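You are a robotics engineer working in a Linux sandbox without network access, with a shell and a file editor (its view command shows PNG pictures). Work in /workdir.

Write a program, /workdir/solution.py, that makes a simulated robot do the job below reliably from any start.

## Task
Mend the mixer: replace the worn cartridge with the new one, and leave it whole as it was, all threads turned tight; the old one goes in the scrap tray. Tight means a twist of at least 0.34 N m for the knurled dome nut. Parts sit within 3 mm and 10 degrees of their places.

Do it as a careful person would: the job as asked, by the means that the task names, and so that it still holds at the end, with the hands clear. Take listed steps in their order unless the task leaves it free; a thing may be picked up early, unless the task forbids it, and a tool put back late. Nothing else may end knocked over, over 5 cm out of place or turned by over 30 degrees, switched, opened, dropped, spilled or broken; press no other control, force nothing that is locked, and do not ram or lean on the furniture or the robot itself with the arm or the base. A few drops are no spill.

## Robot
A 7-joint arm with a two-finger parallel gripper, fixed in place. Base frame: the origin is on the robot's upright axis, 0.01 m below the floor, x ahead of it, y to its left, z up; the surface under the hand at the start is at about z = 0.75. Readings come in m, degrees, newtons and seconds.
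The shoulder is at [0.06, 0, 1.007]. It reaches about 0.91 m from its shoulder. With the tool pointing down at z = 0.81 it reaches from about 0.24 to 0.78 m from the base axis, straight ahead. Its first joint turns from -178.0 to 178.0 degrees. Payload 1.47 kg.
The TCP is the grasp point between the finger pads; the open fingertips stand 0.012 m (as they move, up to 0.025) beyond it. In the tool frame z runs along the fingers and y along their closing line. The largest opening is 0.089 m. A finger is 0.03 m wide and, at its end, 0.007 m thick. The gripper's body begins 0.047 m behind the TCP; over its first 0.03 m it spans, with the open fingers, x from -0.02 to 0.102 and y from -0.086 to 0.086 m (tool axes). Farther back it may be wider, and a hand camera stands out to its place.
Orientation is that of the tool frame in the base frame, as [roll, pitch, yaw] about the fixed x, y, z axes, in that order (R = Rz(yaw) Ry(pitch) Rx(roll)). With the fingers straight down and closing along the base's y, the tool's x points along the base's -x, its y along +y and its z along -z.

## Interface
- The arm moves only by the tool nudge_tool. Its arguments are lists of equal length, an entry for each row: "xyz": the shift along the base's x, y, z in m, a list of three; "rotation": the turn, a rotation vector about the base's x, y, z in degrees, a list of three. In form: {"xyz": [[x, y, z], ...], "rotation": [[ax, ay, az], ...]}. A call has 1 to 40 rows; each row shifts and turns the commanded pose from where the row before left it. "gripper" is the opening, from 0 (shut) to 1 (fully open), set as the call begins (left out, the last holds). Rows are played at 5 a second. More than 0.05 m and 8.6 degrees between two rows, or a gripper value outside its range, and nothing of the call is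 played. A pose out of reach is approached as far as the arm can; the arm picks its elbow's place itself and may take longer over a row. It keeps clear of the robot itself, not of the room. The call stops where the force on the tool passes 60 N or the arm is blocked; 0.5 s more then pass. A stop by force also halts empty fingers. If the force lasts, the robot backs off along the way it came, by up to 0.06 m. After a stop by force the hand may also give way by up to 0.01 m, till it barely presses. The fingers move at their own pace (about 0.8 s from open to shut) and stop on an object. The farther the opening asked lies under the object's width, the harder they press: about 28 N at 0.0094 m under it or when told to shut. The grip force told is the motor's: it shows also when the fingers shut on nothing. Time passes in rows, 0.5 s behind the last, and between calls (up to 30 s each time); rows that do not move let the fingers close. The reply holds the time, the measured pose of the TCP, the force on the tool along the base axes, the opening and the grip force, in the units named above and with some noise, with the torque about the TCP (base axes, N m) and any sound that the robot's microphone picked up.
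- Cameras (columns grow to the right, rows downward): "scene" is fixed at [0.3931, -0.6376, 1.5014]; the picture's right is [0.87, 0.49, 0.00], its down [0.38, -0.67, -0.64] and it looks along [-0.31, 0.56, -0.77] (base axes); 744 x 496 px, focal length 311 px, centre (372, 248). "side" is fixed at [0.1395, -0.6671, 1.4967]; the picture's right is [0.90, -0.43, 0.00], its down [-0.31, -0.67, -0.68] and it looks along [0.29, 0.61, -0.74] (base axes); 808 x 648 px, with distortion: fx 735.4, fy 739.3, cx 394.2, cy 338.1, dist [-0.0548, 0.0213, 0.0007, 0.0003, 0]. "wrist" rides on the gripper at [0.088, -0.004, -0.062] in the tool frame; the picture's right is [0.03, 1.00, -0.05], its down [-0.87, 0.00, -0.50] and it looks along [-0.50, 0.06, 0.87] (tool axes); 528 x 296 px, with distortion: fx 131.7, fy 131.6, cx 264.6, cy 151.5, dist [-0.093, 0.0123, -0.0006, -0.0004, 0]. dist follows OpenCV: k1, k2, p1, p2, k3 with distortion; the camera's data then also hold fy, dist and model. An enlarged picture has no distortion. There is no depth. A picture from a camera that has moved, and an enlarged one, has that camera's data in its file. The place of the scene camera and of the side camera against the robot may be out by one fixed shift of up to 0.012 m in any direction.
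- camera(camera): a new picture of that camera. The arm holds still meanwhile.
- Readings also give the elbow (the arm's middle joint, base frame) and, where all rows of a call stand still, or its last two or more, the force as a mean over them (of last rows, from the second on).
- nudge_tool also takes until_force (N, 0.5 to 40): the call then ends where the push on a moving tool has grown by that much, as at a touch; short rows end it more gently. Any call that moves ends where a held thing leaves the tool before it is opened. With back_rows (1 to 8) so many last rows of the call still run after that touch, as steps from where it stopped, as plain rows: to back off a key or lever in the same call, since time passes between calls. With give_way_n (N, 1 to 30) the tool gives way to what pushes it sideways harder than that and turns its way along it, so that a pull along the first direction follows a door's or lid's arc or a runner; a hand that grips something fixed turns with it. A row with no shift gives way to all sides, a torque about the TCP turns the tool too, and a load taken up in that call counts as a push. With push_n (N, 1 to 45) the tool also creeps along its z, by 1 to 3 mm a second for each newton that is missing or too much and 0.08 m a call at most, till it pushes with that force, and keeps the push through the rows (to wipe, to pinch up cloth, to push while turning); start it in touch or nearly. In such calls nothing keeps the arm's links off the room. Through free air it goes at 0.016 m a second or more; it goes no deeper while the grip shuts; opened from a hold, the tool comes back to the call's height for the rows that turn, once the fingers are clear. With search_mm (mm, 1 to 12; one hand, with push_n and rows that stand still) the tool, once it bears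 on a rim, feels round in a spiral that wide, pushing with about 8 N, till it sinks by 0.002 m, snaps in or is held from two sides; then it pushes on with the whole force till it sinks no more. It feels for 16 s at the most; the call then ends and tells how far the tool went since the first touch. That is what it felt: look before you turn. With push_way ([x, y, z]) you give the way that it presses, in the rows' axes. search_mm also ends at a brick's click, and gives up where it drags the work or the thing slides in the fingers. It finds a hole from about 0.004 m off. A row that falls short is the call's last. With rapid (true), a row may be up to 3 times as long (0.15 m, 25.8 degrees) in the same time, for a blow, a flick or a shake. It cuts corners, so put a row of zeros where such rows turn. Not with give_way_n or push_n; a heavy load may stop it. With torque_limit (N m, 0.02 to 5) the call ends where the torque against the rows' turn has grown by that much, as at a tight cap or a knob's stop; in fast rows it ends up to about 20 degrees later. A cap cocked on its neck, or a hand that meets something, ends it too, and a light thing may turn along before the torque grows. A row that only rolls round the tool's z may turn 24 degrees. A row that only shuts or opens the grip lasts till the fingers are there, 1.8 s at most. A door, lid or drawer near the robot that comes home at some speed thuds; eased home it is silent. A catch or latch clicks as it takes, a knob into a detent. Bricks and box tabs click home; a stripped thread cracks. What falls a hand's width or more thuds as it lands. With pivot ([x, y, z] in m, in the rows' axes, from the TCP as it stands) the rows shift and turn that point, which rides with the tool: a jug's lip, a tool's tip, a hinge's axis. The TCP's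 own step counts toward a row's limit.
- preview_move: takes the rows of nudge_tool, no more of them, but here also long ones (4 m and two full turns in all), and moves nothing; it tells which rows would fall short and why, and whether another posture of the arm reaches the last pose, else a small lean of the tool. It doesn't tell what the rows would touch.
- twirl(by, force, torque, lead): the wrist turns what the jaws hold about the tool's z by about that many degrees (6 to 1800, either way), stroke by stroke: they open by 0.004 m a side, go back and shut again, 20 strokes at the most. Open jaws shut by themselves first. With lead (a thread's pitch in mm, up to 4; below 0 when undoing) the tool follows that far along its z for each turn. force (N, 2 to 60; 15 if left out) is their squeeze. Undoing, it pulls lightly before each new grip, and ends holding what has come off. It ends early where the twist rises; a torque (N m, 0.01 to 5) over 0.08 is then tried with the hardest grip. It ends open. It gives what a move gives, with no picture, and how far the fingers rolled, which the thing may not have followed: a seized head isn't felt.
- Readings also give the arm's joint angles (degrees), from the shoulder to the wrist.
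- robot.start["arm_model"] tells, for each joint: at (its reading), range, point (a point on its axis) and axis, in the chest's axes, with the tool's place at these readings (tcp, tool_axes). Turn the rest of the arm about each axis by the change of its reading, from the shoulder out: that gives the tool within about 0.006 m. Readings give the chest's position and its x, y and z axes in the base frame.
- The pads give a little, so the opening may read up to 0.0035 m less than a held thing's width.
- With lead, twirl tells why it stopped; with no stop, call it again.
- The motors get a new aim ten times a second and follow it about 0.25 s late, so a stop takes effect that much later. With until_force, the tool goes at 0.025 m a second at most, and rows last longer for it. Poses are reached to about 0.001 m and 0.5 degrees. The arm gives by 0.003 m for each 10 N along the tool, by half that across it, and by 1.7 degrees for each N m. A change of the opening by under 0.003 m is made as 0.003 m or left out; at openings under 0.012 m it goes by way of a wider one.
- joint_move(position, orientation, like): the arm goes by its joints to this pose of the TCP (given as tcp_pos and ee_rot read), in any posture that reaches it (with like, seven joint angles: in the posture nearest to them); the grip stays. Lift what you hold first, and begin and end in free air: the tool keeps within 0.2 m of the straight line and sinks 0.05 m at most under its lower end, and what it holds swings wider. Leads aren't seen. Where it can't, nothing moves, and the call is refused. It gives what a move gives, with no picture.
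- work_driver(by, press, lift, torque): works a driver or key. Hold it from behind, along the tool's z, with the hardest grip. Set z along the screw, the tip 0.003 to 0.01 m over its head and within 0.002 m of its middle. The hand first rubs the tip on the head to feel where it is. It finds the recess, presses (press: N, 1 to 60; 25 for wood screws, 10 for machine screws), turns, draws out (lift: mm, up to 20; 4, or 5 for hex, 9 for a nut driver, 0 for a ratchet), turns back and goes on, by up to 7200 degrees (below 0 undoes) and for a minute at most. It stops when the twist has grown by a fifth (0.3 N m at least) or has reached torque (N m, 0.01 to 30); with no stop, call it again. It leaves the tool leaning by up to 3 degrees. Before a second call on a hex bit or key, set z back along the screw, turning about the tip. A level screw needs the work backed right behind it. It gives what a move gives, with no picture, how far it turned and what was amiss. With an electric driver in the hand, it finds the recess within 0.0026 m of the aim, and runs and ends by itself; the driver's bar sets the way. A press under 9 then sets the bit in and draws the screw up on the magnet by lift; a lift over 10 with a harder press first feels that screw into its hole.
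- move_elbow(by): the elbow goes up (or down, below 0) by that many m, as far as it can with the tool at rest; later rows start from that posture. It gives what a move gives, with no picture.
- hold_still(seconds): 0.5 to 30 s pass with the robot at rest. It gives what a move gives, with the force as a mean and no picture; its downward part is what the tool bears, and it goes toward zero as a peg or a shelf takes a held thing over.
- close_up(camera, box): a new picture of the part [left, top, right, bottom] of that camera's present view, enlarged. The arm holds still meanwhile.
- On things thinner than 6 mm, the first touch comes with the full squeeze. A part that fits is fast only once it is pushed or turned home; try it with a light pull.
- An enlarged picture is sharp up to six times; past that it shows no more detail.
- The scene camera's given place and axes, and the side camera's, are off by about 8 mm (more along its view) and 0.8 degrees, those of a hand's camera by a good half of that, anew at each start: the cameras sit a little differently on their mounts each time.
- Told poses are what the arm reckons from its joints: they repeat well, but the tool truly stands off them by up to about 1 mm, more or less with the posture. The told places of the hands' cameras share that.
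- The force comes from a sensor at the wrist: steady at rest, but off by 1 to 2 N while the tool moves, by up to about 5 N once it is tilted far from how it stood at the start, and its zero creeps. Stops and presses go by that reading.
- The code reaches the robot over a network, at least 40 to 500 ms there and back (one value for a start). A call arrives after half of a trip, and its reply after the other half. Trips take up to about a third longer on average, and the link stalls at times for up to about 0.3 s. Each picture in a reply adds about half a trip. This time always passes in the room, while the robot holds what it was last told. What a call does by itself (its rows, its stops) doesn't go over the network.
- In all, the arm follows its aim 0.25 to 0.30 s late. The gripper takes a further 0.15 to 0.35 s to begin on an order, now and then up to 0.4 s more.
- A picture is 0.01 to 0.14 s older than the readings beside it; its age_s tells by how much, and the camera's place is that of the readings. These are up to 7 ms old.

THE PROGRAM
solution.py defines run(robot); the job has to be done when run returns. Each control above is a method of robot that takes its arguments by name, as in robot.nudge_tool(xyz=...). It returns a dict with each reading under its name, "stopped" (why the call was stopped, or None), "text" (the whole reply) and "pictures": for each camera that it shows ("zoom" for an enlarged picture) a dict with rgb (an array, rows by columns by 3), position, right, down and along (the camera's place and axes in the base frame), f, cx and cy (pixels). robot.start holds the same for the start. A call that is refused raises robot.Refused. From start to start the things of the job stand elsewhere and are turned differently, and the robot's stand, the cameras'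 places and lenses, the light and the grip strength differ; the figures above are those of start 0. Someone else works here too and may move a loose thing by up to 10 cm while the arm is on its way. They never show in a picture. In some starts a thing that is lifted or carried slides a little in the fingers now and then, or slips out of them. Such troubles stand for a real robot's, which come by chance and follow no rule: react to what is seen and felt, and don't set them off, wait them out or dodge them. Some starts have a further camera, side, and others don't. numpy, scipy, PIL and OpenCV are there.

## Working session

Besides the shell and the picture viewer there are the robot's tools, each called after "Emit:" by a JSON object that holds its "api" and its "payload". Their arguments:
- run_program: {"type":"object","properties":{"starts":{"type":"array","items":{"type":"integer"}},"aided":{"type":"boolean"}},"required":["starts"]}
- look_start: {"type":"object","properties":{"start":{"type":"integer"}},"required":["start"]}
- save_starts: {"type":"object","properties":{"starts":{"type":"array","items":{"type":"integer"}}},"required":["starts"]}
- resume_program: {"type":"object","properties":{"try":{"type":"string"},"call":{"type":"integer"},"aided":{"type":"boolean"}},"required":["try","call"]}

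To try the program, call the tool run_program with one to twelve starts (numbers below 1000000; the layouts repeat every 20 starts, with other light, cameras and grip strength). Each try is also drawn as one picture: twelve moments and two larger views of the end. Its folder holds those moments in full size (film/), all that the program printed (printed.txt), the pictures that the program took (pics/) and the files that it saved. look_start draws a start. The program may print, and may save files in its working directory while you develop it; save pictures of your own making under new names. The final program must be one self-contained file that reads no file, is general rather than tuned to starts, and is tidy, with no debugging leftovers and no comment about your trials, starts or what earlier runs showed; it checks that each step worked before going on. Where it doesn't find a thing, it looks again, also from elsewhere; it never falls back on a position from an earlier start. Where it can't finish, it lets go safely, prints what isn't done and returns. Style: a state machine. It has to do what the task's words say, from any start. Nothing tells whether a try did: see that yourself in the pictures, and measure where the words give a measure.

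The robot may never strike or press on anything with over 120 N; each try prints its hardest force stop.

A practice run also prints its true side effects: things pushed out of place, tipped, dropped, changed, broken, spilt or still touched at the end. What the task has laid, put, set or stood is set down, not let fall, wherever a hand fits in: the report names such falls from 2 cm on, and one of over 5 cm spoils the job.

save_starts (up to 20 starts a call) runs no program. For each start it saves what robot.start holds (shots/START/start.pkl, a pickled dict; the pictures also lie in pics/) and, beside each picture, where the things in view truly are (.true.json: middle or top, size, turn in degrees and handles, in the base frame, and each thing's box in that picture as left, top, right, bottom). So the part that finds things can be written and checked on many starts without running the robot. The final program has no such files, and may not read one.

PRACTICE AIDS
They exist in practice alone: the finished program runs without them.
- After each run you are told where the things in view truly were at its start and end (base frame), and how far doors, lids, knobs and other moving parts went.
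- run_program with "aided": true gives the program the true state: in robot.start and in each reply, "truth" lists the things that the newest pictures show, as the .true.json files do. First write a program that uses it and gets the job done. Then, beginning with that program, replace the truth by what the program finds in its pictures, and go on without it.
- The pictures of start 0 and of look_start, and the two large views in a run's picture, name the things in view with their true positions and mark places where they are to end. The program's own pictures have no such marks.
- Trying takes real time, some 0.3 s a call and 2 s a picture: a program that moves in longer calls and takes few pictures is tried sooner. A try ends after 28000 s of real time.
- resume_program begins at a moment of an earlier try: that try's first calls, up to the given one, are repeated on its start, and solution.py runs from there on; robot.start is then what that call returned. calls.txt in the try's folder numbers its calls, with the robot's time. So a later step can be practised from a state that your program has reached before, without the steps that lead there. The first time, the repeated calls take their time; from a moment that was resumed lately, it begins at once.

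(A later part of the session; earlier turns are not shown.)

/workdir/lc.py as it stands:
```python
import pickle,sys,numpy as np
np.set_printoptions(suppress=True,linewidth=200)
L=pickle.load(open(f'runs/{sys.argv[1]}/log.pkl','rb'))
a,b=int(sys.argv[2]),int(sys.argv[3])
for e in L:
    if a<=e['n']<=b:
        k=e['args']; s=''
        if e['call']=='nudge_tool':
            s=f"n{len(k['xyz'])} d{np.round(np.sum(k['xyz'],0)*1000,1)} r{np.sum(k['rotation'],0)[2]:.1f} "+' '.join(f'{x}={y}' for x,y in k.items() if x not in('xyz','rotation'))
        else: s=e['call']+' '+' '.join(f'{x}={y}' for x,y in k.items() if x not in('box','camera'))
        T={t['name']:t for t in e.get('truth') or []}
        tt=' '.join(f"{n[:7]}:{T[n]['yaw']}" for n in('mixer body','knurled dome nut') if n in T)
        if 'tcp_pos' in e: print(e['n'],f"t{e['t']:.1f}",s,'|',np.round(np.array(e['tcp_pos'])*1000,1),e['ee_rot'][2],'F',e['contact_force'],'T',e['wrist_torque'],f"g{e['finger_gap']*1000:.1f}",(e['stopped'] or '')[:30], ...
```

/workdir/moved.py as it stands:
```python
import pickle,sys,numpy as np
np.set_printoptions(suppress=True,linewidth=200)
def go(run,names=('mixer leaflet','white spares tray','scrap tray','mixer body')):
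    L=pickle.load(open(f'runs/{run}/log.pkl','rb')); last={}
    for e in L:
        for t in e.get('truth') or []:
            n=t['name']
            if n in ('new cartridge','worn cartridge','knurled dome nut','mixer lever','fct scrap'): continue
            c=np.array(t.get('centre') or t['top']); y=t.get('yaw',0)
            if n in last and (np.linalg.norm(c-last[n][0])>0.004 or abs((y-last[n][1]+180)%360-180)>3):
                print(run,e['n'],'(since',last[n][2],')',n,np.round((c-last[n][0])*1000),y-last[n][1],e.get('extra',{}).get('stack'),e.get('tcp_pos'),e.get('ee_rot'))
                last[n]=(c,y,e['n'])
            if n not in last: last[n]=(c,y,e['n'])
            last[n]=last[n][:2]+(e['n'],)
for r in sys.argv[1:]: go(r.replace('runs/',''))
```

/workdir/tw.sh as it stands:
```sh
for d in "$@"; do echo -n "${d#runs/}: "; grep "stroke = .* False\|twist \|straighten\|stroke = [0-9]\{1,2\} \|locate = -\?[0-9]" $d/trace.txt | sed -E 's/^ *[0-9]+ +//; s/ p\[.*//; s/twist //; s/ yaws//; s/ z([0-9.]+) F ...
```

```bash
cd /workdir && cat > t_snd.py <<'E'
import pickle,glob,numpy as np
np.set_printoptions(suppress=True,linewidth=200)
import sys
for run in sys.argv[1:]:
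    L=pickle.load(open(f'{run}/log.pkl','rb')); out=[]
    prev=None
    for e in L:
        if e.get('heard'):
            out.append(f"{e['n']}:{e['heard']} {e['extra']['stack'][-2:]} F{prev['contact_force']}->{e['contact_force']}")
        if 'contact_force' in e: prev=e
    print(run[5:],' | '.join(out).replace("'",''))
E
python3 t_snd.py runs/020_* runs/021_*; python3 - <<'E'
import pickle
L=pickle.load(open('/workdir/runs/021_start11/log.pkl','rb'))
for e in L:
    if e['n'] in (0,410,417,423,425,426,427,428,429,430,431,433,436):
        T={t['name']:t for t in e['truth']}
        print(e['n'],T['mixer lever'],T.get('knurled dome nut',{}).get('centre'),T.get('new cartridge',{}).get('centre'))
E
```

```text
020_start0 47:pop [pull_lever, pull] F[0.0, 0.8, 0.5]->[-0.4, 0.0, -0.4] | 382:snap [push_home, press] F[-3.2, 0.8, 32.7]->[-3.9, -1.0, 37.9]
020_start12 520:pop [pull_lever, pull] F[0.3, -0.3, -0.1]->[0.3, -0.3, -1.5]
020_start2 53:pop [pull_lever, pull] F[0.2, -0.3, 0.5]->[-1.1, -1.2, -0.3] | 395:snap [push_home, press] F[-0.7, -0.9, 24.5]->[-1.7, -2.2, 31.7]
020_start3 47:pop [pull_lever, pull] F[-0.6, 0.1, 0.4]->[-1.4, 0.0, -0.2] | 359:snap [fit_lever, press] F[-0.6, -0.2, 0.1]->[-2.2, -1.5, 7.8]
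020_start4 
020_start5 47:pop [pull_lever, pull] F[-0.4, -0.2, 0.5]->[-1.5, -0.2, -0.5] | 434:snap [push_home, press] F[-2.4, -1.2, 34.0]->[-1.8, -0.8, 40.3]
020_start6 46:pop [pull_lever] F[-0.1, -0.1, 0.1]->[0.1, 0.0, 0.4] | 430:snap [fit_lever, press] F[1.7, -2.0, 9.1]->[3.9, -1.1, 9.0]
020_start9 56:pop [pull_lever] F[-0.1, 0.0, 0.4]->[-0.1, -0.2, 0.3] | 57:snap [pull_lever, pull] F[-0.1, -0.2, 0.3]->[-0.6, -0.5, -10.2] | 85:pop [pull_lever, pull] F[1.0, -0.7, -4.2]->[1.5, 0.6, 0.2] | 91:thud [lay_aside, lay] F[0.1, 0.0, -0.1]->[0.0, 0.0, 0.3] | 593:snap [push_home, press] F[-1.8, 0.6, 8.8]->[-2.9, -0.3, 15.6]
021_start10 52:pop [pull_lever, pull] F[0.6, 0.2, -10.1]->[2.6, -0.7, 0.1] | 397:snap [push_home, press] F[0.3, -0.6, 15.9]->[-1.1, 0.4, 24.3]
021_start11 61:pop [pull_lever, pull] F[0.2, 0.1, 0.4]->[0.2, -0.1, -0.9] | 426:snap [push_home, press] F[-2.2, -1.2, 18.1]->[-0.8, -0.1, 23.6] | 430:pop [push_home, press] F[2.2, 2.9, 7.5]->[-0.3, 0.3, 0.8]
021_start12 67:pop [pull_lever, pull] F[0.0, -0.1, -0.1]->[0.1, -0.1, -1.0] | 441:snap [push_home, press] F[-0.8, -1.9, 34.7]->[-1.7, -3.2, 41.7] | 460:pop [fit_lever, pull] F[-0.4, -0.4, -12.0]->[3.0, 2.0, -1.9] | 511:snap [push_home, press] F[-1.2, -2.4, 34.5]->[-2.0, -3.1, 41.4] | 530:pop [fit_lever, pull] F[0.2, -0.4, -13.7]->[2.8, 1.3, -0.7] | 581:snap [push_home, press] F[-1.2, -2.9, 34.3]->[-2.9, -4.0, 42.8] | 615:pop [fit_lever, pull] F[0.0, -0.6, -10.9]->[1.6, 2.1, -1.2] | 653:snap [push_home, press] F[0.3, -0.4, 39.5]->[0.5, -0.3, 38.3]
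021_start13 57:pop [pull_lever, pull] F[0.3, -0.3, -0.3]->[0.0, 0.0, -1.1] | 680:snap [push_home, press] F[-1.8, -2.1, 32.6]->[-0.7, -2.2, 38.9]
021_start14 53:pop [pull_lever, pull] F[0.1, 0.1, -0.4]->[0.1, -0.4, -2.0] | 395:snap [fit_lever, press] F[0.1, -0.3, -0.4]->[1.2, 0.6, 6.1]
021_start15 51:pop [pull_lever, pull] F[-0.4, -0.2, 2.9]->[0.2, 0.1, -0.2] | 438:snap [push_home, press] F[-1.4, -1.9, 33.9]->[-1.3, -1.8, 41.6] | 458:pop [fit_lever, pull] F[-1.5, 0.0, -11.7]->[-5.0, -4.1, 0.3] | 511:snap [push_home, press] F[-1.9, -2.2, 33.9]->[-2.1, -2.2, 41.7] | 531:pop [fit_lever, pull] F[0.2, -0.1, -11.2]->[-3.8, -3.2, -0.2] | 591:snap [push_home, press] F[-1.5, -1.8, 33.6]->[-1.4, -1.9, 41.0] | 614:pop [fit_lever, pull] F[0.9, 0.6, -6.1]->[-3.6, -2.6, -0.4] | 668:snap [push_home, press] F[-2.4, -2.0, 33.3]->[-4.0, -2.3, 40.0]
021_start16 61:pop [pull_lever, pull] F[0.3, 0.2, 0.1]->[-0.3, -0.1, -2.2] | 443:snap [push_home, press] F[-1.0, -1.0, 17.6]->[-2.8, -2.0, 25.1]
021_start17 
021_start18 59:pop [pull_lever, pull] F[0.0, -0.1, 0.2]->[0.0, 0.1, -0.8] | 443:snap [push_home, press] F[-1.8, 0.1, 23.8]->[-4.0, -0.7, 30.8]
021_start4 71:pop [pull_lever, pull] F[0.2, -0.1, 0.0]->[0.1, 0.1, -0.9] | 451:snap [push_home, press] F[-3.7, 3.0, 34.0]->[-3.3, 2.4, 40.1]
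021_start7 53:pop [pull_lever, pull] F[0.0, -0.1, 0.1]->[-1.8, -1.7, -1.6] | 410:snap [push_home, press] F[-1.6, -1.2, 34.5]->[-2.8, -3.1, 39.9]
021_start8 51:pop [pull_lever, pull] F[0.0, 0.0, 0.5]->[-0.1, -0.1, -0.1] | 406:snap [push_home, press] F[-3.5, -0.7, 26.4]->[-3.9, -0.6, 33.8]
0 {'name': 'mixer lever', 'centre': [0.533, 0.389, 0.871], 'size': [0.041, 0.105, 0.035], 'yaw': -30.0, 'tilt': 0, 'foot_top_z': [0.853, 0.888]} [0.549, 0.417, 0.835] [0.213, 0.493, 0.772]
410 {'name': 'mixer lever', 'centre': [0.537, 0.389, 0.872], 'size': [0.041, 0.105, 0.035], 'yaw': -20.0, 'tilt': 0, 'foot_top_z': [0.854, 0.89]} [0.548, 0.419, 0.835] [0.547, 0.418, 0.836]
417 {'name': 'mixer lever', 'centre': [0.537, 0.389, 0.873], 'size': [0.041, 0.105, 0.035], 'yaw': -20.0, 'tilt': 0, 'foot_top_z': [0.855, 0.89]} [0.548, 0.419, 0.835] [0.547, 0.418, 0.836]
423 {'name': 'mixer lever', 'centre': [0.537, 0.389, 0.872], 'size': [0.041, 0.105, 0.035], 'yaw': -20.0, 'tilt': 0, 'foot_top_z': [0.854, 0.89]} [0.548, 0.419, 0.835] [0.547, 0.418, 0.836]
425 {'name': 'mixer lever', 'centre': [0.537, 0.389, 0.872], 'size': [0.041, 0.105, 0.035], 'yaw': -20.0, 'tilt': 0, 'foot_top_z': [0.854, 0.889]} [0.548, 0.419, 0.835] [0.547, 0.418, 0.836]
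426 {'name': 'mixer lever', 'centre': [0.537, 0.389, 0.871], 'size': [0.041, 0.105, 0.035], 'yaw': -20.0, 'tilt': 0, 'foot_top_z': [0.853, 0.888]} [0.548, 0.419, 0.835] [0.547, 0.418, 0.836]
427 {'name': 'mixer lever', 'centre': [0.537, 0.389, 0.871], 'size': [0.041, 0.105, 0.035], 'yaw': -20.0, 'tilt': 0, 'foot_top_z': [0.853, 0.888]} [0.548, 0.419, 0.835] [0.547, 0.418, 0.836]
428 {'name': 'mixer lever', 'centre': [0.537, 0.389, 0.871], 'size': [0.041, 0.105, 0.035], 'yaw': -20.0, 'tilt': 0, 'foot_top_z': [0.853, 0.888]} [0.548, 0.419, 0.835] [0.547, 0.418, 0.836]
429 {'name': 'mixer lever', 'centre': [0.537, 0.389, 0.871], 'size': [0.041, 0.105, 0.035], 'yaw': -20.0, 'tilt': 0, 'foot_top_z': [0.853, 0.888]} [0.548, 0.419, 0.835] [0.547, 0.418, 0.836]
430 {'name': 'mixer lever', 'centre': [0.537, 0.388, 0.87], 'size': [0.041, 0.105, 0.035], 'yaw': -20.0, 'tilt': 0, 'foot_top_z': [0.852, 0.888]} [0.548, 0.419, 0.835] [0.547, 0.418, 0.836]
431 {'name': 'mixer lever', 'centre': [0.537, 0.388, 0.87], 'size': [0.041, 0.105, 0.035], 'yaw': -20.0, 'tilt': 0, 'foot_top_z': [0.852, 0.888]} [0.548, 0.419, 0.835] [0.547, 0.418, 0.836]
433 {'name': 'mixer lever', 'centre': [0.536, 0.388, 0.87], 'size': [0.041, 0.105, 0.035], 'yaw': -21.0, 'tilt': 0, 'foot_top_z': [0.852, 0.888]} [0.548, 0.419, 0.835] [0.547, 0.418, 0.836]
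436 {'name': 'mixer lever', 'centre': [0.536, 0.388, 0.868], 'size': [0.041, 0.105, 0.035], 'yaw': -21.0, 'tilt': 3, 'foot_top_z': [0.848, 0.889]} [0.548, 0.419, 0.835] [0.547, 0.418, 0.836]
```

```bash
cd /workdir && sh tw.sh runs/021_*; python3 moved.py runs/021_start13 runs/021_start16 runs/021_start11 | cut -c1-150; grep -v "press = \|twist " runs/021_start13/trace.txt | cut -c1-150 | sed -n 20,110p
```

```text
021_start10: stroke = 20 True 20/-96|stroke = -270 False -41/-92|locate = -0.1|0.48 -41/-92 868.9 23|0.38 -41/-92 868.4 26|0.43 -41/-92 868.0 27|0.60 -42/-92 868.0 26|0.50 -44/-92 868.0 26|0.45 -44/-92 868.0 26|0.87 -44/-92 868.0 26|straighten |
021_start11: stroke = 20 True 82/-30|stroke = -270 False -17/-21|locate = -0.2|0.38 -17/-21 863.4 25|0.42 -17/-21 863.1 25|0.35 -17/-21 862.5 24|0.39 -17/-21 862.4 25|0.34 -17/-21 862.3 26|0.18 -17/-21 862.2 25|0.19 -17/-21 862.4 24|0.22 -17/-21 862.8 25|0.56 -18/-21 863.2 25|0.78 -19/-21 863.2 25|straighten |
021_start12: stroke = 20 True 19/-51|stroke = -270 False 95/-51|locate = -0.3|0.23 94/-51 865.5 25|0.32 92/-51 865.5 25|0.41 90/-51 865.4 25|0.55 89/-51 865.3 23|0.61 88/-51 865.0 28|straighten |
021_start13: stroke = 20 True 20/-33|stroke = -270 False 137/-46|locate = -0.5|0.23 138/-46 872.8 24|0.12 138/-46 872.9 25|0.28 137/-46 873.0 26|0.45 135/-46 873.0 25|0.47 134/-47 873.1 25|0.49 134/-48 873.2 26|0.44 133/-49 873.2 26|0.52 133/-51 873.2 26|0.41 133/-53 873.2 28|0.50 133/-55 873.2 27|0.48 133/-56 873.1 27|0.41 133/-58 873.1 26|straighten |stroke = 26 True 133/-33|0.41 132/-34 873.6 25|0.42 133/-36 873.2 25|0.51 132/-38 873.2 25|0.47 132/-40 873.1 24|0.21 133/-42 873.2 24|0.41 132/-44 873.2 25|0.41 132/-45 873.2 24|0.37 132/-48 873.2 24|0.41 132/-50 873.2 25|0.31 131/-51 873.3 24|0.47 132/-53 873.1 24|0.45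 132/-55 872.9 26|
021_start14: stroke = 20 True 18/-77|stroke = -270 False -13/-72|locate = -0.4|0.03 -13/-72 857.7 24|0.06 -13/-72 857.2 24|0.36 -13/-72 857.1 27|0.48 -15/-72 857.1 26|0.54 -16/-72 857.0 26|0.57 -17/-72 857.0 27|straighten |
021_start15: stroke = 20 True 19/-37|stroke = -270 False -74/-37|locate = 0.0|0.36 -75/-37 871.3 24|0.57 -77/-37 871.3 27|0.56 -78/-37 871.2 27|straighten |
021_start16: stroke = 20 True 67/-21|stroke = -270 False -40/-22|locate = -0.5|0.40 -42/-22 869.4 23|0.43 -43/-22 869.2 29|0.48 -44/-22 869.1 27|0.45 -44/-22 869.1 27|0.39 -44/-22 869.1 26|0.23 -44/-22 868.8 27|0.32 -44/-22 868.9 27|0.24 -44/-22 868.8 27|0.18 -44/-22 868.9 26|0.20 -44/-22 869.0 27|0.06 -44/-22 869.1 27|0.08 -44/-22 869.1 27|straighten |
021_start17: 
021_start18: stroke = 20 True -126/-61|stroke = -270 False 47/-62|locate = -0.0|0.05 46/-62 864.5 25|0.35 44/-62 864.4 25|0.45 42/-62 864.4 25|0.46 42/-62 864.1 24|0.45 42/-62 863.6 23|0.40 42/-62 863.5 27|0.38 41/-62 863.3 26|0.43 41/-62 863.4 26|0.50 41/-62 863.7 27|0.28 41/-62 864.0 26|0.39 41/-62 864.1 26|0.37 40/-62 864.2 27|straighten |
021_start4: stroke = 20 True 20/-68|stroke = -270 False 94/-66|locate = -0.1|0.45 93/-66 866.9 23|0.24 93/-66 866.3 28|0.29 92/-66 865.9 25|0.29 92/-66 865.6 25|0.51 92/-66 865.5 25|0.62 91/-66 865.4 23|straighten |
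021_start7: stroke = 20 True 18/-5|stroke = -270 False 75/-7|locate = -0.4|0.40 74/-7 871.0 26|0.54 72/-7 870.9 26|0.56 72/-7 870.6 24|straighten |
021_start8: stroke = 20 True -179/-41|stroke = -270 False -59/-41|locate = -0.1|0.37 -61/-41 868.0 24|0.40 -62/-41 867.6 27|0.45 -62/-41 867.0 25|0.43 -62/-41 866.5 24|0.38 -62/-41 865.9 23|0.40 -63/-41 865.9 28|0.38 -63/-41 866.2 27|0.37 -63/-41 866.3 27|0.44 -63/-41 866.2 26|0.33 -64/-41 866.4 28|0.22 -64/-41 866.6 27|0.24 -64/-41 866.7 29|straighten |
021_start13 221 (since 220 ) mixer body [2. 3. 2.] 0.0 ['pull_worn', 'pull'] [0.47, 0.3373, 0.8915] [179.9, -0.4, 56.3]
021_start13 255 (since 254 ) mixer body [2. 2. 3.] 0.0 ['pull_worn', 'pull'] [0.47, 0.3377, 0.898] [179.8, -0.5, 56.3]
021_start13 267 (since 266 ) mixer body [0. 1. 4.] -1.0 ['pull_worn', 'pull'] [0.4701, 0.3376, 0.9024] [180.0, -0.6, 56.0]
021_start13 276 (since 275 ) mixer body [ 1. -1.  4.] 1.0 ['pull_worn', 'pull'] [0.4705, 0.3373, 0.9064] [179.8, -0.7, 56.4]
021_start13 285 (since 284 ) mixer body [0. 1. 4.] 0.0 ['pull_worn', 'pull'] [0.4708, 0.3379, 0.9111] [179.9, -0.4, 56.3]
021_start13 297 (since 296 ) mixer body [0. 0. 4.] 0.0 ['pull_worn', 'pull'] [0.4703, 0.3381, 0.9157] [179.8, -0.7, 56.4]
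021_start13 307 (since 306 ) mixer body [0. 0. 5.] 0.0 ['pull_worn', 'pull'] [0.4705, 0.3375, 0.9208] [-180.0, -0.5, 56.3]
021_start13 316 (since 315 ) mixer body [-2. -1. -7.] -1.0 ['pull_worn', 'pull', 'press'] [0.4696, 0.337, 0.9131] [-179.9, -0.1, 56.2]
021_start13 317 (since 316 ) mixer body [ 0.  0. -6.] 0.0 ['pull_worn', 'pull', 'press'] [0.4696, 0.3369, 0.9072] [-179.9, -0.1, 56.2]
021_start13 318 (since 317 ) mixer body [ 0.  0. -7.] 0.0 ['pull_worn', 'pull', 'press'] [0.4697, 0.3371, 0.8998] [-179.9, -0.1, 56.2]
021_start13 319 (since 318 ) mixer body [-2. -2. -4.] 0.0 ['pull_worn', 'pull', 'press'] [0.4688, 0.3364, 0.895] [-179.9, 0.3, 56.2]
021_start13 533 (since 532 ) mixer body [-5.  3. -2.] -11.0 ['screw_nut', 'stroke'] [0.4682, 0.3374, 0.8556] [-179.8, 0.3, 13.1]
021_start13 565 (since 564 ) mixer body [-2.  3.  0.] -4.0 ['tighten_nut', 'wrench'] [0.4692, 0.3381, 0.8732] [180.0, -0.3, 38.8]
021_start13 567 (since 566 ) mixer body [-1.  1.  0.] -4.0 ['tighten_nut', 'wrench'] [0.4691, 0.3381, 0.8732] [180.0, 0.0, 34.7]
021_start13 570 (since 569 ) mixer body [-2.  4.  0.] -5.0 ['tighten_nut', 'wrench'] [0.4696, 0.3388, 0.8731] [-179.9, -0.2, 28.7]
021_start13 594 (since 593 ) mixer body [ 5. -6.  0.] 11.0 ['straighten', 'stroke'] [0.4699, 0.3382, 0.8566] [-179.9, -0.1, 39.5]
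021_start13 595 (since 594 ) mixer body [ 6. -5.  0.] 14.0 ['straighten', 'stroke'] [0.4697, 0.3383, 0.8567] [180.0, -0.1, 53.0]
021_start13 617 (since 616 ) mixer body [-3.  2.  0.] -5.0 ['straighten', 'tighten_nut', 'wrench'] [0.4689, 0.3386, 0.8732] [-179.9, -0.3, 46.8]
021_start13 619 (since 618 ) mixer body [-3.  2.  0.] -4.0 ['straighten', 'tighten_nut', 'wrench'] [0.4683, 0.3389, 0.8732] [-179.9, -0.2, 42.9]
021_start13 622 (since 621 ) mixer body [-2.  2.  0.] -6.0 ['straighten', 'tighten_nut', 'wrench'] [0.4682, 0.3386, 0.8732] [-179.8, 0.1, 36.8]
021_start13 625 (since 624 ) mixer body [-2.  2.  0.] -5.0 ['straighten', 'tighten_nut', 'wrench'] [0.4686, 0.3384, 0.8731] [180.0, -0.1, 30.9]
021_start13 631 (since 630 ) mixer body [-1.  1.  0.] -4.0 ['straighten', 'tighten_nut', 'wrench', 'press'] [0.469, 0.338, 0.8735] [-180.0, 0.3, 28.1]
021_start11 122 (since 121 ) mixer body [-1.  0.  0.] 5.0 ['unscrew_nut', 'stroke'] [0.5469, 0.4193, 0.8477] [179.8, -0.2, 175.7]
021_start11 138 (since 137 ) mixer body [ 4. -1.  1.] 1.0 ['unscrew_nut', 'pull'] [0.5479, 0.4183, 0.8495] [179.6, 0.0, 175.6]
  74     locate = inf
  74 unscrew_nut 
  76     find_mixer = mixer m0.47 at [468.1 336.2 741.6] h57.1 tilt0 ERR [ 0.1  0.5 -0.1] yaw0 truetilt0
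  81       feel = False p[468.6 336.  852.4] w18 lean0.3 F[-0.2 -0.2  0.1] T[-0.02 -0.03  0.02] gap75.2
  81     approach = mixer m0.39 d[-0.1  0.1  0. ] p[468.6 336.  852.4] w18 lean0.3 F[-0.2 -0.2  0.1] T[-0.02 -0.03  0.02] gap75.2
  93     stroke = 20 True yaws 20/-33 p[468.9 335.7 856.8] w-115 lean0.0 F[-0.4  0.1 -0.9] T[-0.11  0.18  0.02] gap52.8
 102     stroke = 270 True yaws -72/-32 p[467.9 336.  857.9] w135 lean0.4 F[-0.2 -0.2  1.6] T[ 0.07 -0.05  0.03] gap52.4
 107     pull = False p[468.1 336.3 858.1] w135 lean0.3 F[-0.6  0.3 -2.9] T[ 0.27 -0.11  0.03] gap52.4
 118     stroke = 270 True yaws -162/-33 p[468.  336.9 858. ] w135 lean0.2 F[ 1.3 -0.   0.9] T[0.   0.01 0.01] gap52.4
 122     pull = False p[469.1 336.9 858. ] w135 lean0.4 F[1.2 1.  2.6] T[-0.14  0.01  0.01] gap52.4
 133     stroke = 270 True yaws 108/-33 p[467.6 336.4 857.9] w135 lean0.2 F[ 0.8 -0.2  1.7] T[ 0.06 -0.01  0.02] gap52.4
 137     pull = False p[467.9 336.  857.7] w135 lean0.1 F[0.5 0.3 2.8] T[ 0.04 -0.05  0.01] gap52.4
 148     stroke = 270 True yaws 19/-34 p[468.6 336.8 857.7] w135 lean0.3 F[-0.2 -1.3  1.9] T[ 0.03 -0.01  0.  ] gap51.9
 152     pull = False p[469.3 336.8 857.7] w135 lean0.4 F[1.2 1.  2.2] T[ 0.05 -0.03  0.  ] gap51.9
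 161     stroke = 270 True yaws -71/-34 p[467.3 335.8 857. ] w135 lean0.4 F[-0.3 -0.1  0.1] T[ 0.02 -0.01  0.01] gap52.4
 163     pull = True p[468.5 336.4 865.5] w135 lean0.4 F[-0.  -0.1 -1.4] T[0.01 0.   0.  ] gap52.4
 163 lay_aside 
 163   lay 
 167       feel = True p[303.3 396.3 764.5] w-0 lean0.2 F[ 0.2 -0.1  1.8] T[0.02 0.01 0.  ] gap51.9
 169     = p[303.  396.4 814.6] w-0 lean0.2 F[-0.  -0.1  1.8] T[-0.01 -0.02  0.  ] gap74.8
 169 check_off nut
 169     find nut
 176         examine = True first 0.49 nut m0.50 at [302.7 395.6 741. ] h-0.4 tilt0 ERR [-0.3 -0.4  0.2] yaw132 truetilt0
 176     locate = inf
 176 pull_worn 
 178     find_mixer = mixer m0.50 at [468.5 335.6 741.6] h56.1 tilt0 ERR [ 0.1  0.2 -0.1] yaw0 truetilt0
 183       feel = False p[468.9 336.5 884.8] w17 lean0.2 F[-0.1 -0.2  0. ] T[0.05 0.   0.01] gap31.2
 183     approach = mixer m0.45 d[-0.2  0.   0. ] p[468.9 336.5 884.8] w17 lean0.2 F[-0.1 -0.2  0. ] T[0.05 0.   0.01] gap31.2
 323     pull = False p[469.  336.2 892.1] w17 lean0.2 F[ 0.2 -1.1 -0.3] T[ 0.04 -0.04  0.01] gap9.2
 323   !! pull_worn: it sits too tight gap 0.0092 F [ 0.2 -1.1 -0.3  0.  -0.   0. ]
 323 recover 
 325 pull_worn 
 325   find worn cartridge
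 334       examine = True first 0.33 worn cartridge m0.32 at [467.8 336.1 818.8] h56.2 tilt0 ERR [0.2 0.3 0.4] yaw0 truetilt2
 339       feel = False p[468.  336.3 891.9] w17 lean0.3 F[-0.1 -0.1 -0. ] T[ 0.05 -0.02  0.  ] gap31.2
 339     approach = worn cartridge m0.41 d[-0.4 -0.3  0. ] p[468.  336.3 891.9] w17 lean0.3 F[-0.1 -0.1 -0. ] T[ 0.05 -0.02  0.  ] gap31.2
 385     pull = True p[468.6 336.4 917.8] w17 lean0.2 F[-0.2 -0.2 -0.8] T[0.02 0.   0.  ] gap9.2
 385 scrap_worn 
 388     find_tray = [0.639 0.16  0.742] [0.64, 0.161, 0.745]
 388   lay 
 391       feel = True p[639.8 160.5 819.2] w-0 lean0.4 F[-0.5 -0.   1.4] T[0.03 0.   0.  ] gap9.2
 393     = p[638.8 160.6 869.3] w-0 lean0.3 F[-0.2 -0.2  1. ] T[ 0.03 -0.01 -0.01] gap31.2
 393   find worn cartridge
 402       examine = True first 0.51 worn cartridge m0.44 at [639.3 160.7 745.7] h15.3 tilt0 ERR [ 0.3 -0.5  0.2] yaw0 truetilt0
 404     find_tray = [0.639 0.16  0.742] [0.64, 0.161, 0.745]
 404 insert_new 
 404   find new cartridge
 410       examine = True first 0.50 new cartridge m0.44 at [159.8 509.3 745.6] h4.6 tilt0 ERR [-0.3  0.2  0.2] yaw1 truetilt0
 415       feel = False p[159.5 509.6 819.3] w-74 lean0.2 F[-0.  -0.2  0.1] T[-0.01 -0.01  0.01] gap31.6
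 415     approach = new cartridge m0.51 d[-0.1 -0.1  0. ] p[159.5 509.6 819.3] w-74 lean0.2 F[-0.  -0.2  0.1] T[-0.01 -0.01  0.01] gap31.6
 417     pull = True p[159.7 510.4 823.4] w-74 lean0.2 F[-0.  -0.3 -0.4] T[ 0.01 -0.01 -0.01] gap9.2
 417   fit new cartridge 0.017
 420       find_mixer = mixer m0.51 at [469.8 337.7 741.6] h56.2 tilt0 ERR [ 0.4  0.2 -0.1] yaw0 truetilt0
 422       feel = True p[469.4 338.3 899. ] w17 lean0.7 F[ 0.7 -0.3  0.8] T[ 0.   -0.04  0.  ] gap9.2
 423       check_hold = slide -0.4 new cartridge m0.25 at [469.4 337.8 826. ] h56.3 tilt0 ERR [ 0.1 -0.9  0.6] yaw0 truetilt0
 423     = over seat 14.5 p[469.4 338.3 899. ] w17 lean0.7 F[ 0.7 -0.3  0.8] T[ 0.   -0.04  0.  ] gap9.2
 424   push_home 0.1369
 429       feel = True p[469.7 338.8 919. ] w17 lean0.4 F[-0.2 -0.2  0.8] T[0.   0.02 0.01] gap0.0
 440       feel = True p[469.4 338.2 914.1] w17 lean0.5 F[-0.6 -0.4  1.3] T[0.   0.03 0.  ] gap0.0
 456       feel = True p[469.3 338.5 905.3] w17 lean0.5 F[-0.2 -0.3  0.5] T[0.01 0.   0.  ] gap0.0
 456     = over -0.0 ['pop']
 456 start_nut 
 456   find nut
 465       examine = True first 0.47 nut m0.51 at [302.8 395.5 740.7] h-5.1 tilt0 ERR [-0.2 -0.5  0. ] yaw127 truetilt0
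 470       feel = False p[303.5 395.7 764.7] w-3 lean0.1 F[-0.1 -0.4  0.2] T[ 0.04 -0.02 -0.01] gap74.3
 470     approach = nut m0.49 d[0.3 0.3 0. ] p[303.5 395.7 764.7] w-3 lean0.1 F[-0.1 -0.4  0.2] T[ 0.04 -0.02 -0.01] gap74.3
 472     pull = True p[303.3 396.1 769. ] w-3 lean0.1 F[ 0.  -0.4 -1.3] T[0. 0. 0.] gap52.8
 472   fit nut 0.0065
 475       find_mixer = mixer m0.52 at [468.6 337.9 741.6] h56.3 tilt0 ERR [ 0.2  0.4 -0.1] yaw0 truetilt0
 477       feel = True p[469.4 338.3 856.9] w17 lean0.2 F[0.2 0.4 1.4] T[-0.04  0.   -0.01] gap52.8
 478       check_hold = slide 0.6 nut m0.41 at [468.7 338.1 832. ] h56.2 tilt0 ERR [-0.3  0.1 -1.7] yaw-173 truetilt0
 478     = over seat 3.9 p[469.4 338.3 856.9] w17 lean0.2 F[0.2 0.4 1.4] T[-0.04  0.   -0.01] gap52.8
 485     stroke = -152 True yaws 21/-34 p[469.3 338.  856.2] w-135 lean0.0 F[-0.7 -0.3 -1.3] T[ 0.   -0.02 -0.02] gap52.4
 485 screw_nut 
 498     stroke = -270 True yaws 111/-34 p[467.9 337.  854.9] w-135 lean0.2 F[ 0.4 -0.3 -0.1] T[-0.05 -0.02  0.03] gap52.4
 511     stroke = -270 True yaws -160/-34 p[468.1 337.5 854.9] w-135 lean0.1 F[-0.3 -0.7 -0. ] T[-0.03  0.2  -0.02] gap52.4
 524     stroke = -270 True yaws -71/-34 p[468.  337.9 854.3] w-135 lean0.1 F[-0.2 -1.4  0.2] T[-0.01  0.22  0.04] gap51.9
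 535     stroke = -270 False yaws 137/-46 p[468.5 337.1 855.7] w-28 lean0.3 F[-0.2 -0.2  0.5] T[0.14 0.06 0.07] gap51.9
 536 check_down 
 536     find nut
 543         examine = True first 0.47 nut m0.47 at [469.8 337.4 827.6] h57.6 tilt0 ERR [ 0.8 -0.6 -1.1] yaw-123 truetilt0
 543     locate = -0.5
 543 tighten_nut 
 543   wrench 0.1085 26
 545       find_mixer = mixer m0.47 at [469.  337.5 741.6] h44.2 tilt0 ERR [ 0.3 -0.5 -0.1] yaw0 truetilt0
 550         feel = False p[469.7 337.4 851.9] w5 lean0.2 F[-0.5 -0.1  0.2] T[ 0.   -0.04  0.  ] gap75.6
 550       approach = mixer m0.39 d[0.3 0.  0. ] p[469.7 337.4 851.9] w5 lean0.2 F[-0.5 -0.1  0.2] T[ 0.   -0.04  0.  ] gap75.6
 576     = 0.50
 576 straighten 
 579     find_mixer = mixer m0.46 at [469.  337.4 741.6] h30.6 tilt0 ERR [ 0.5 -0.4 -0.1] yaw-0 truetilt0
 581     find_mixer = mixer m0.48 at [469.  337.5 741.6] h30.7 tilt0 ERR [ 0.5 -0.4 -0.1] yaw-0 truetilt0
```

```bash
cd /workdir && cat > t_pull.py <<'E'
import pickle,sys,numpy as np
for run in sys.argv[2:]:
    L=pickle.load(open(f'{run}/log.pkl','rb')); T={}; z0=None; out=[]; k=0
    for e in L:
        for t in e.get('truth') or []: T[t['name']]=t
        st=e.get('extra',{}).get('stack',[])
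        if st[:2]==['pull_worn','pull'] and 'tcp_pos' in e:
            m,c=T['mixer body'],T['worn cartridge']
            if z0 is None: z0=(e['tcp_pos'][2],m['centre'][2],c['centre'][2])
            k+=1
            if k%int(sys.argv[1])==0: out.append(f"{(e['tcp_pos'][2]-z0[0])*1000:.0f}/{(m['centre'][2]-z0[1])*1000:.0f}t{m['tilt']} F{e.get('mean force',e['contact_force'])[2]:.1f}")
    print(run[5:],k,' | '.join(out))
E
python3 t_pull.py 4 runs/021_* runs/020_*
```

```text
021_start10 13 5/0t0 F-3.0 | 10/0t0 F-0.9 | 22/0t0 F-1.2
021_start11 42 0/-1t1 F-6.4 | 0/-1t0 F-6.5 | 1/-1t0 F-6.6 | 2/-1t0 F-5.8 | 3/-1t0 F-6.5 | 4/-1t0 F-6.6 | 4/-1t0 F-6.6 | 5/-1t0 F-5.9 | 6/-1t0 F-6.7 | 13/-1t0 F-0.5
021_start12 7 8/0t0 F0.7
021_start13 184 -0/0t1 F-8.3 | -1/-1t0 F-6.9 | -1/-1t0 F-6.7 | -1/-1t0 F-7.0 | 0/-1t0 F-7.3 | 1/-1t0 F-7.2 | 1/-1t1 F-7.3 | 3/0t1 F-7.3 | 4/0t2 F-7.0 | 6/1t3 F-7.2 | 7/2t3 F-8.4 | 7/2t3 F-7.2 | 8/2t4 F-8.7 | 9/3t4 F-9.2 | 9/2t4 F-9.0 | 9/2t4 F-8.8 | 10/3t4 F-8.7 | 11/4t4 F-8.9 | 12/5t5 F-8.9 | 14/6t5 F-9.1 | 15/8t5 F-9.0 | 17/10t5 F-9.1 | 19/12t5 F-9.1 | 21/13t5 F-9.1 | 22/15t5 F-9.1 | 25/17t5 F-9.1 | 26/18t5 F-9.2 | 27/19t5 F-9.0 | 29/21t5 F-9.1 | 31/23t5 F-9.1 | 33/25t5 F-9.0 | 35/27t6 F-9.0 | 26/18t5 F-9.1 | 5/-1t0 F-2.5 | 6/0t1 F-8.2 | 7/0t1 F-7.1 | 6/-1t0 F-7.0 | 6/-1t0 F-7.1 | 7/-1t0 F-8.3 | 7/-1t0 F-8.6 | 8/-1t0 F-7.0 | 8/-1t1 F-8.6 | 9/-1t0 F-7.8 | 11/-1t0 F-7.8 | 13/-1t0 F-7.6 | 31/-1t0 F-1.3
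021_start14 10 5/0t0 F-3.9 | 18/0t0 F-1.1
021_start15 12 5/0t0 F-3.3 | 10/0t0 F-0.6 | 27/0t0 F-0.6
021_start16 17 3/0t0 F-3.4 | 6/0t0 F-3.1 | 12/0t0 F-2.2 | 25/0t0 F-1.1
021_start17 0 
021_start18 16 5/0t0 F-3.4 | 8/0t0 F-4.6 | 12/0t0 F-1.0 | 27/0t0 F-0.8
021_start4 10 6/0t0 F-0.6 | 17/0t0 F-0.4
021_start7 18 1/-1t0 F-7.5 | 5/-1t0 F-4.5 | 9/-1t0 F-6.6 | 19/-1t0 F0.2
021_start8 8 8/0t0 F-1.4 | 25/0t0 F-0.4
020_start0 11 5/0t0 F-1.1 | 16/0t0 F-0.7
020_start12 7 8/0t0 F-0.8
020_start2 19 4/0t0 F-2.3 | 7/0t0 F-3.2 | 10/0t0 F-2.0 | 16/0t0 F-0.2
020_start3 16 4/0t0 F-2.9 | 8/0t0 F-2.4 | 14/0t0 F-0.4 | 26/0t0 F-0.4
020_start4 0 
020_start5 11 6/0t0 F-0.6 | 14/0t0 F0.1
020_start6 46 0/-1t0 F-7.2 | 4/-1t0 F0.4 | 6/-1t1 F-7.8 | 6/-1t0 F-6.2 | 7/-1t0 F-7.1 | 8/-1t0 F-7.0 | 9/-1t0 F-6.2 | 10/-1t1 F-7.0 | 11/0t1 F-7.0 | 12/-1t0 F-6.2 | 19/-1t0 F-0.6
020_start9 31 1/0t0 F-2.7 | 2/0t0 F-0.2 | 3/0t0 F-0.2 | 5/0t0 F0.1 | 7/0t0 F0.1 | 8/0t0 F-2.7 | 15/0t0 F-0.3
```

```bash
cd /workdir && python3 lc.py 021_start12 64 69 | cut -c1-150; python3 lc.py 021_start12 457 461 | cut -c1-150;  python3 lc.py 021_start12 597 616 | cut -c1-150; python3 lc.py 021_start10 49 53 | cut -c1-150; python3 lc.py 021_start13 526 536 | cut -c1-190
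```

```text
65 t110.2 n22 d[ -0.1  -0.1 -50. ] r0.0 until_force=4.0 | [504.  486.1 878.4] 39.5 F [0.2, -0.2, 0.0] T [0.03, 0.03, 0.0] g62.9   mixer b:-51.0 knurle
66 t112.6 n3 d[0. 0. 0.] r0.0 gripper=0.0 | [503.8 486.5 878.7] 39.2 F [0.0, -0.1, -0.1] T [0.01, -0.01, 0.0] g40.7   mixer b:-51.0 knurled:-51.0
67 t114.5 n6 d[0.5 0.6 5.9] r0.0  | [503.9 486.9 883.7] 39.2 F [0.1, -0.1, -1.0] T [0.02, 0.01, 0.0] g40.7  pop mixer b:-51.0 knurled:-51.0
68 t116.3 n6 d[0.1 0.1 4.9] r0.0  | [503.9 486.5 888.6] 39.2 F [0.2, 0.2, -1.1] T [-0.02, 0.02, 0.0] g40.7   mixer b:-51.0 knurled:-51.0
69 t118.2 n6 d[0.  0.  4.9] r0.0  | [504.1 486.5 893.8] 39.2 F [0.0, 0.0, -0.9] T [0.0, -0.01, 0.0] g40.7   mixer b:-51.0 knurled:-51.0
457 t909.6 n23 d[  0.4  -0.3 -50.2] r0.0 until_force=4.0 | [506.  484.8 878.8] 37.7 F [0.4, -0.2, -0.3] T [0.02, 0.05, 0.0] g62.9   mixer b:-51.0 knur
458 t911.7 n3 d[0. 0. 0.] r0.0 gripper=0.0 | [505.7 485.2 879.2] 37.7 F [0.2, 0.2, -0.2] T [0.0, 0.03, -0.01] g40.7   mixer b:-51.0 knurled:36.0
459 t913.8 n7 d[0.5 0.5 6. ] r-0.0  | [506.4 485.3 879.3] 37.7 F [-0.4, -0.4, -12.0] T [0.05, 0.03, -0.03] g40.7   mixer b:-51.0 knurled:36.0
460 t916.1 n8 d[0. 0. 0.] r0.0  | [507.7 486.1 885.1] 37.6 F [3.0, 2.0, -1.9] T [0.05, 0.05, 0.01] g40.7  pop mixer b:-52.0 knurled:35.0
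461 t917.9 n6 d[0.1 0.1 4.9] r0.0  | [507.4 485.8 889.1] 37.5 F [2.5, 1.6, -2.1] T [0.05, -0.02, 0.01] g40.7   mixer b:-52.0 knurled:35.0
597 t1189.9 n23 d[ -0.6  -0.1 -50.4] r0.0 until_force=4.0 | [508.1 486.9 878.9] 34.9 F [0.5, -0.1, -0.3] T [0.03, 0.06, 0.0] g62.9   mixer b:-55.0 knu
598 t1192.2 n3 d[0. 0. 0.] r0.0 gripper=0.0 | [508.1 487.  879.2] 34.9 F [0.2, -0.2, 0.0] T [0.03, 0.03, 0.0] g40.7   mixer b:-55.0 knurled:32.0
599 t1194.3 n7 d[0.5 0.6 6.1] r0.0  | [508.8 487.1 879.5] 34.9 F [0.1, -0.4, -13.9] T [0.14, -0.05, 0.0] g40.7   mixer b:-55.0 knurled:32.0
600 t1196.6 n8 d[0. 0. 0.] r0.0  | [508.5 487.3 879.8] 34.9 F [0.6, -0.7, -12.9] T [0.11, -0.01, 0.03] g40.7   mixer b:-55.0 knurled:32.0
601 t1198.6 n7 d[ 1.1  1.2 -6.4] r-0.0  | [509.2 488.8 879.3] 34.7 F [-1.0, -2.5, -0.3] T [-0.04, 0.12, 0.01] g40.7   mixer b:-55.0 knurled:32.0
602 t1200.7 n7 d[-1.1 -1.2  6.3] r0.0  | [507.9 487.7 879.5] 34.7 F [0.3, -0.2, -11.2] T [0.07, -0.04, 0.01] g40.7   mixer b:-55.0 knurled:32.0
603 t1203.0 n8 d[0. 0. 0.] r0.0  | [508.3 486.9 879.7] 35.0 F [0.5, -0.7, -9.9] T [0.1, 0.01, 0.03] g40.7   mixer b:-55.0 knurled:32.0
604 t1204.6 n5 d[ 0.8  0.9 -3.3] r-0.0  | [508.6 488.6 879.5] 34.6 F [0.7, -0.9, -4.4] T [-0.02, 0.13, 0.07] g40.7   mixer b:-55.0 knurled:32.0
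605 t1206.9 n8 d[0. 0. 0.] r0.0  | [509.4 487.7 879.3] 35.1 F [1.4, -0.5, -3.3] T [0.03, 0.03, 0.14] g40.7   mixer b:-55.0 knurled:32.0
606 t1208.5 n5 d[-0.5 -0.6  3.1] r0.0  | [507.8 487.4 879.4] 34.6 F [-0.2, -0.2, -9.5] T [0.07, 0.06, -0.02] g40.7   mixer b:-55.0 knurled:32.0
607 t1210.8 n8 d[0. 0. 0.] r0.0  | [508.3 487.7 879.5] 34.6 F [0.4, -0.9, -10.2] T [0.14, 0.03, 0.01] g40.7   mixer b:-55.0 knurled:32.0
608 t1212.5 n5 d[ 0.5  0.6 -3.4] r-0.0  | [509.2 488.7 879.3] 34.6 F [0.6, 0.1, -4.0] T [0.01, 0.12, 0.01] g40.7   mixer b:-55.0 knurled:32.0
609 t1214.7 n8 d[0. 0. 0.] r0.0  | [509.5 488.8 879.3] 35.1 F [0.9, -0.9, -3.4] T [0.04, 0.04, 0.16] g40.7   mixer b:-55.0 knurled:32.0
610 t1216.4 n5 d[-0.5 -0.6  3.5] r0.0  | [508.3 488.  879.5] 34.8 F [0.3, -0.6, -10.0] T [0.09, 0.06, -0.01] g40.7   mixer b:-55.0 knurled:32.0
611 t1218.7 n8 d[0. 0. 0.] r0.0  | [507.9 487.8 879.5] 34.8 F [0.3, 0.1, -9.8] T [0.1, 0.01, 0.01] g40.7   mixer b:-55.0 knurled:32.0
612 t1220.3 n5 d[ 0.5  0.6 -3.1] r-0.0  | [508.8 488.3 879.4] 34.7 F [-0.4, -0.9, -4.4] T [0.01, 0.08, 0.01] g40.7   mixer b:-55.0 knurled:32.0
613 t1222.6 n8 d[0. 0. 0.] r0.0  | [509.2 488.3 879.4] 35.1 F [0.3, -0.2, -3.3] T [0.02, 0.01, 0.18] g40.7   mixer b:-55.0 knurled:32.0
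614 t1224.2 n5 d[-0.5 -0.6  3.6] r0.0  | [508.3 487.6 879.4] 34.8 F [0.0, -0.6, -10.9] T [0.12, -0.01, 0.01] g40.7   mixer b:-55.0 knurled:32.0
615 t1226.5 n8 d[0. 0. 0.] r0.0  | [509.1 488.5 886.2] 34.7 F [1.6, 2.1, -1.2] T [0.06, -0.06, -0.01] g40.7  pop mixer b:-58.0 knurled:29.0
616 t1228.3 n6 d[-0.2 -0.2  5.8] r0.0  | [508.5 488.3 891.1] 34.7 F [2.4, 1.4, -2.0] T [0.14, -0.07, -0.02] g40.7   mixer b:-58.0 knurled:29.0
49 t97.6 n22 d[ -0.5   0.  -49.7] r0.0 until_force=4.0 | [ 507.3 -269.6  883.4] -5.5 F [0.3, 0.1, 0.2] T [-0.02, 0.03, 0.0] g65.9   mixer b:-96.0 knur
50 t100.3 n3 d[0. 0. 0.] r0.0 gripper=0.0 | [ 507.3 -270.1  883.8] -5.5 F [0.4, 0.2, 0.2] T [-0.02, 0.03, 0.0] g44.1   mixer b:-96.0 knurled:-96.0
51 t102.3 n6 d[ 0.7 -0.4  4.7] r0.0  | [ 507.  -269.8  883.8] -5.5 F [0.6, 0.2, -10.1] T [-0.06, 0.0, 0.02] g44.1   mixer b:-96.0 knurled:-96.0
52 t104.9 n8 d[0. 0. 0.] r0.0  | [ 509.3 -270.7  888.2] -5.6 F [2.6, -0.7, 0.1] T [-0.08, -0.04, -0.01] g44.1  pop mixer b:-96.0 knurled:-96.0
53 t106.9 n6 d[0.  0.  4.7] r0.0  | [ 508.6 -270.5  891.3] -5.5 F [3.2, -0.1, -2.5] T [-0.04, -0.03, -0.01] g44.1   mixer b:-96.0 knurled:-96.0
526 t1152.2 n15 d[0. 0. 0.] r270.0  | [468.  338.1 854.4] 174.6 F [0.1, -0.9, -0.9] T [0.15, 0.01, 0.01] g64.8   mixer b:-34.0 knurled:-105.0
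527 t1153.7 n3 d[ 0.6 -0.2  2. ] r0.0  | [469.1 337.9 856.6] 174.5 F [0.2, -0.9, -1.0] T [0.15, 0.02, 0.01] g64.8   mixer b:-34.0 knurled:-105.0
528 t1155.5 n3 d[0. 0. 0.] r0.0 gripper=0.0 | [469.1 337.9 856.6] 174.5 F [-0.4, -1.5, -0.6] T [0.34, -0.04, 0.02] g51.9   mixer b:-34.0 knurled:-105.0
529 t1157.6 n6 d[-0.9 -0.7 -5.8] r0.0  | [469.4 338.3 856.5] 174.6 F [-0.9, -1.7, 9.3] T [-0.34, 0.25, 0.01] g51.9   mixer b:-34.0 knurled:-106.0
530 t1159.3 n4 d[-1.  -0.8  0.8] r0.0  | [468.8 337.6 856.4] 174.6 F [1.0, -0.3, 4.5] T [0.61, -0.22, 0.03] g51.9   mixer b:-34.0 knurled:-106.0
531 t1161.8 n8 d[ 0.   0.  -0.2] r-54.0 torque_limit=0.12 | [468.5 337.3 856.1] 120.8 F [-1.7, -1.3, 6.9] T [0.2, -0.01, 0.01] g51.9   mixer b:-35.0 knurled:-160.0
532 t1164.3 n8 d[ 0.   0.  -0.2] r-54.0 torque_limit=0.12 | [467.6 337.3 855.9] 66.6 F [-0.7, -1.5, 6.1] T [0.17, 0.18, 0.03] g51.9   mixer b:-35.0 knurled:146.0
533 t1166.8 n8 d[ 0.   0.  -0.2] r-54.0 torque_limit=0.12 | [468.2 337.4 855.6] 13.1 F [-0.7, -0.8, 5.9] T [0.28, 0.07, 0.05] g51.9   mixer b:-45.0 knurled:93.0
534 t1167.9 n8 d[ 0.   0.  -0.2] r-54.0 torque_limit=0.12 | [468.5 336.6 855.7] 12.0 F [-0.2, -1.3, -0.2] T [0.08, 0.08, 0.0] g51.9 stopped in row 2: the torque g  mixer b:-46.0 knurled:92.0
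535 t1169.6 n4 d[-0.1 -0.1  0.6] r0.0  | [468.5 337.1 855.7] 12.0 F [-0.1, -0.9, -0.8] T [0.29, 0.08, 0.08] g51.9   mixer b:-46.0 knurled:91.0
536 t1171.5 n3 d[0. 0. 0.] r0.0 gripper=0.8210555962810098 | [468.5 337.1 855.7] 12.0 F [0.3, -0.8, -0.8] T [0.15, 0.02, 0.01] g72.8   mixer b:-46.0 knurled:91.0
```

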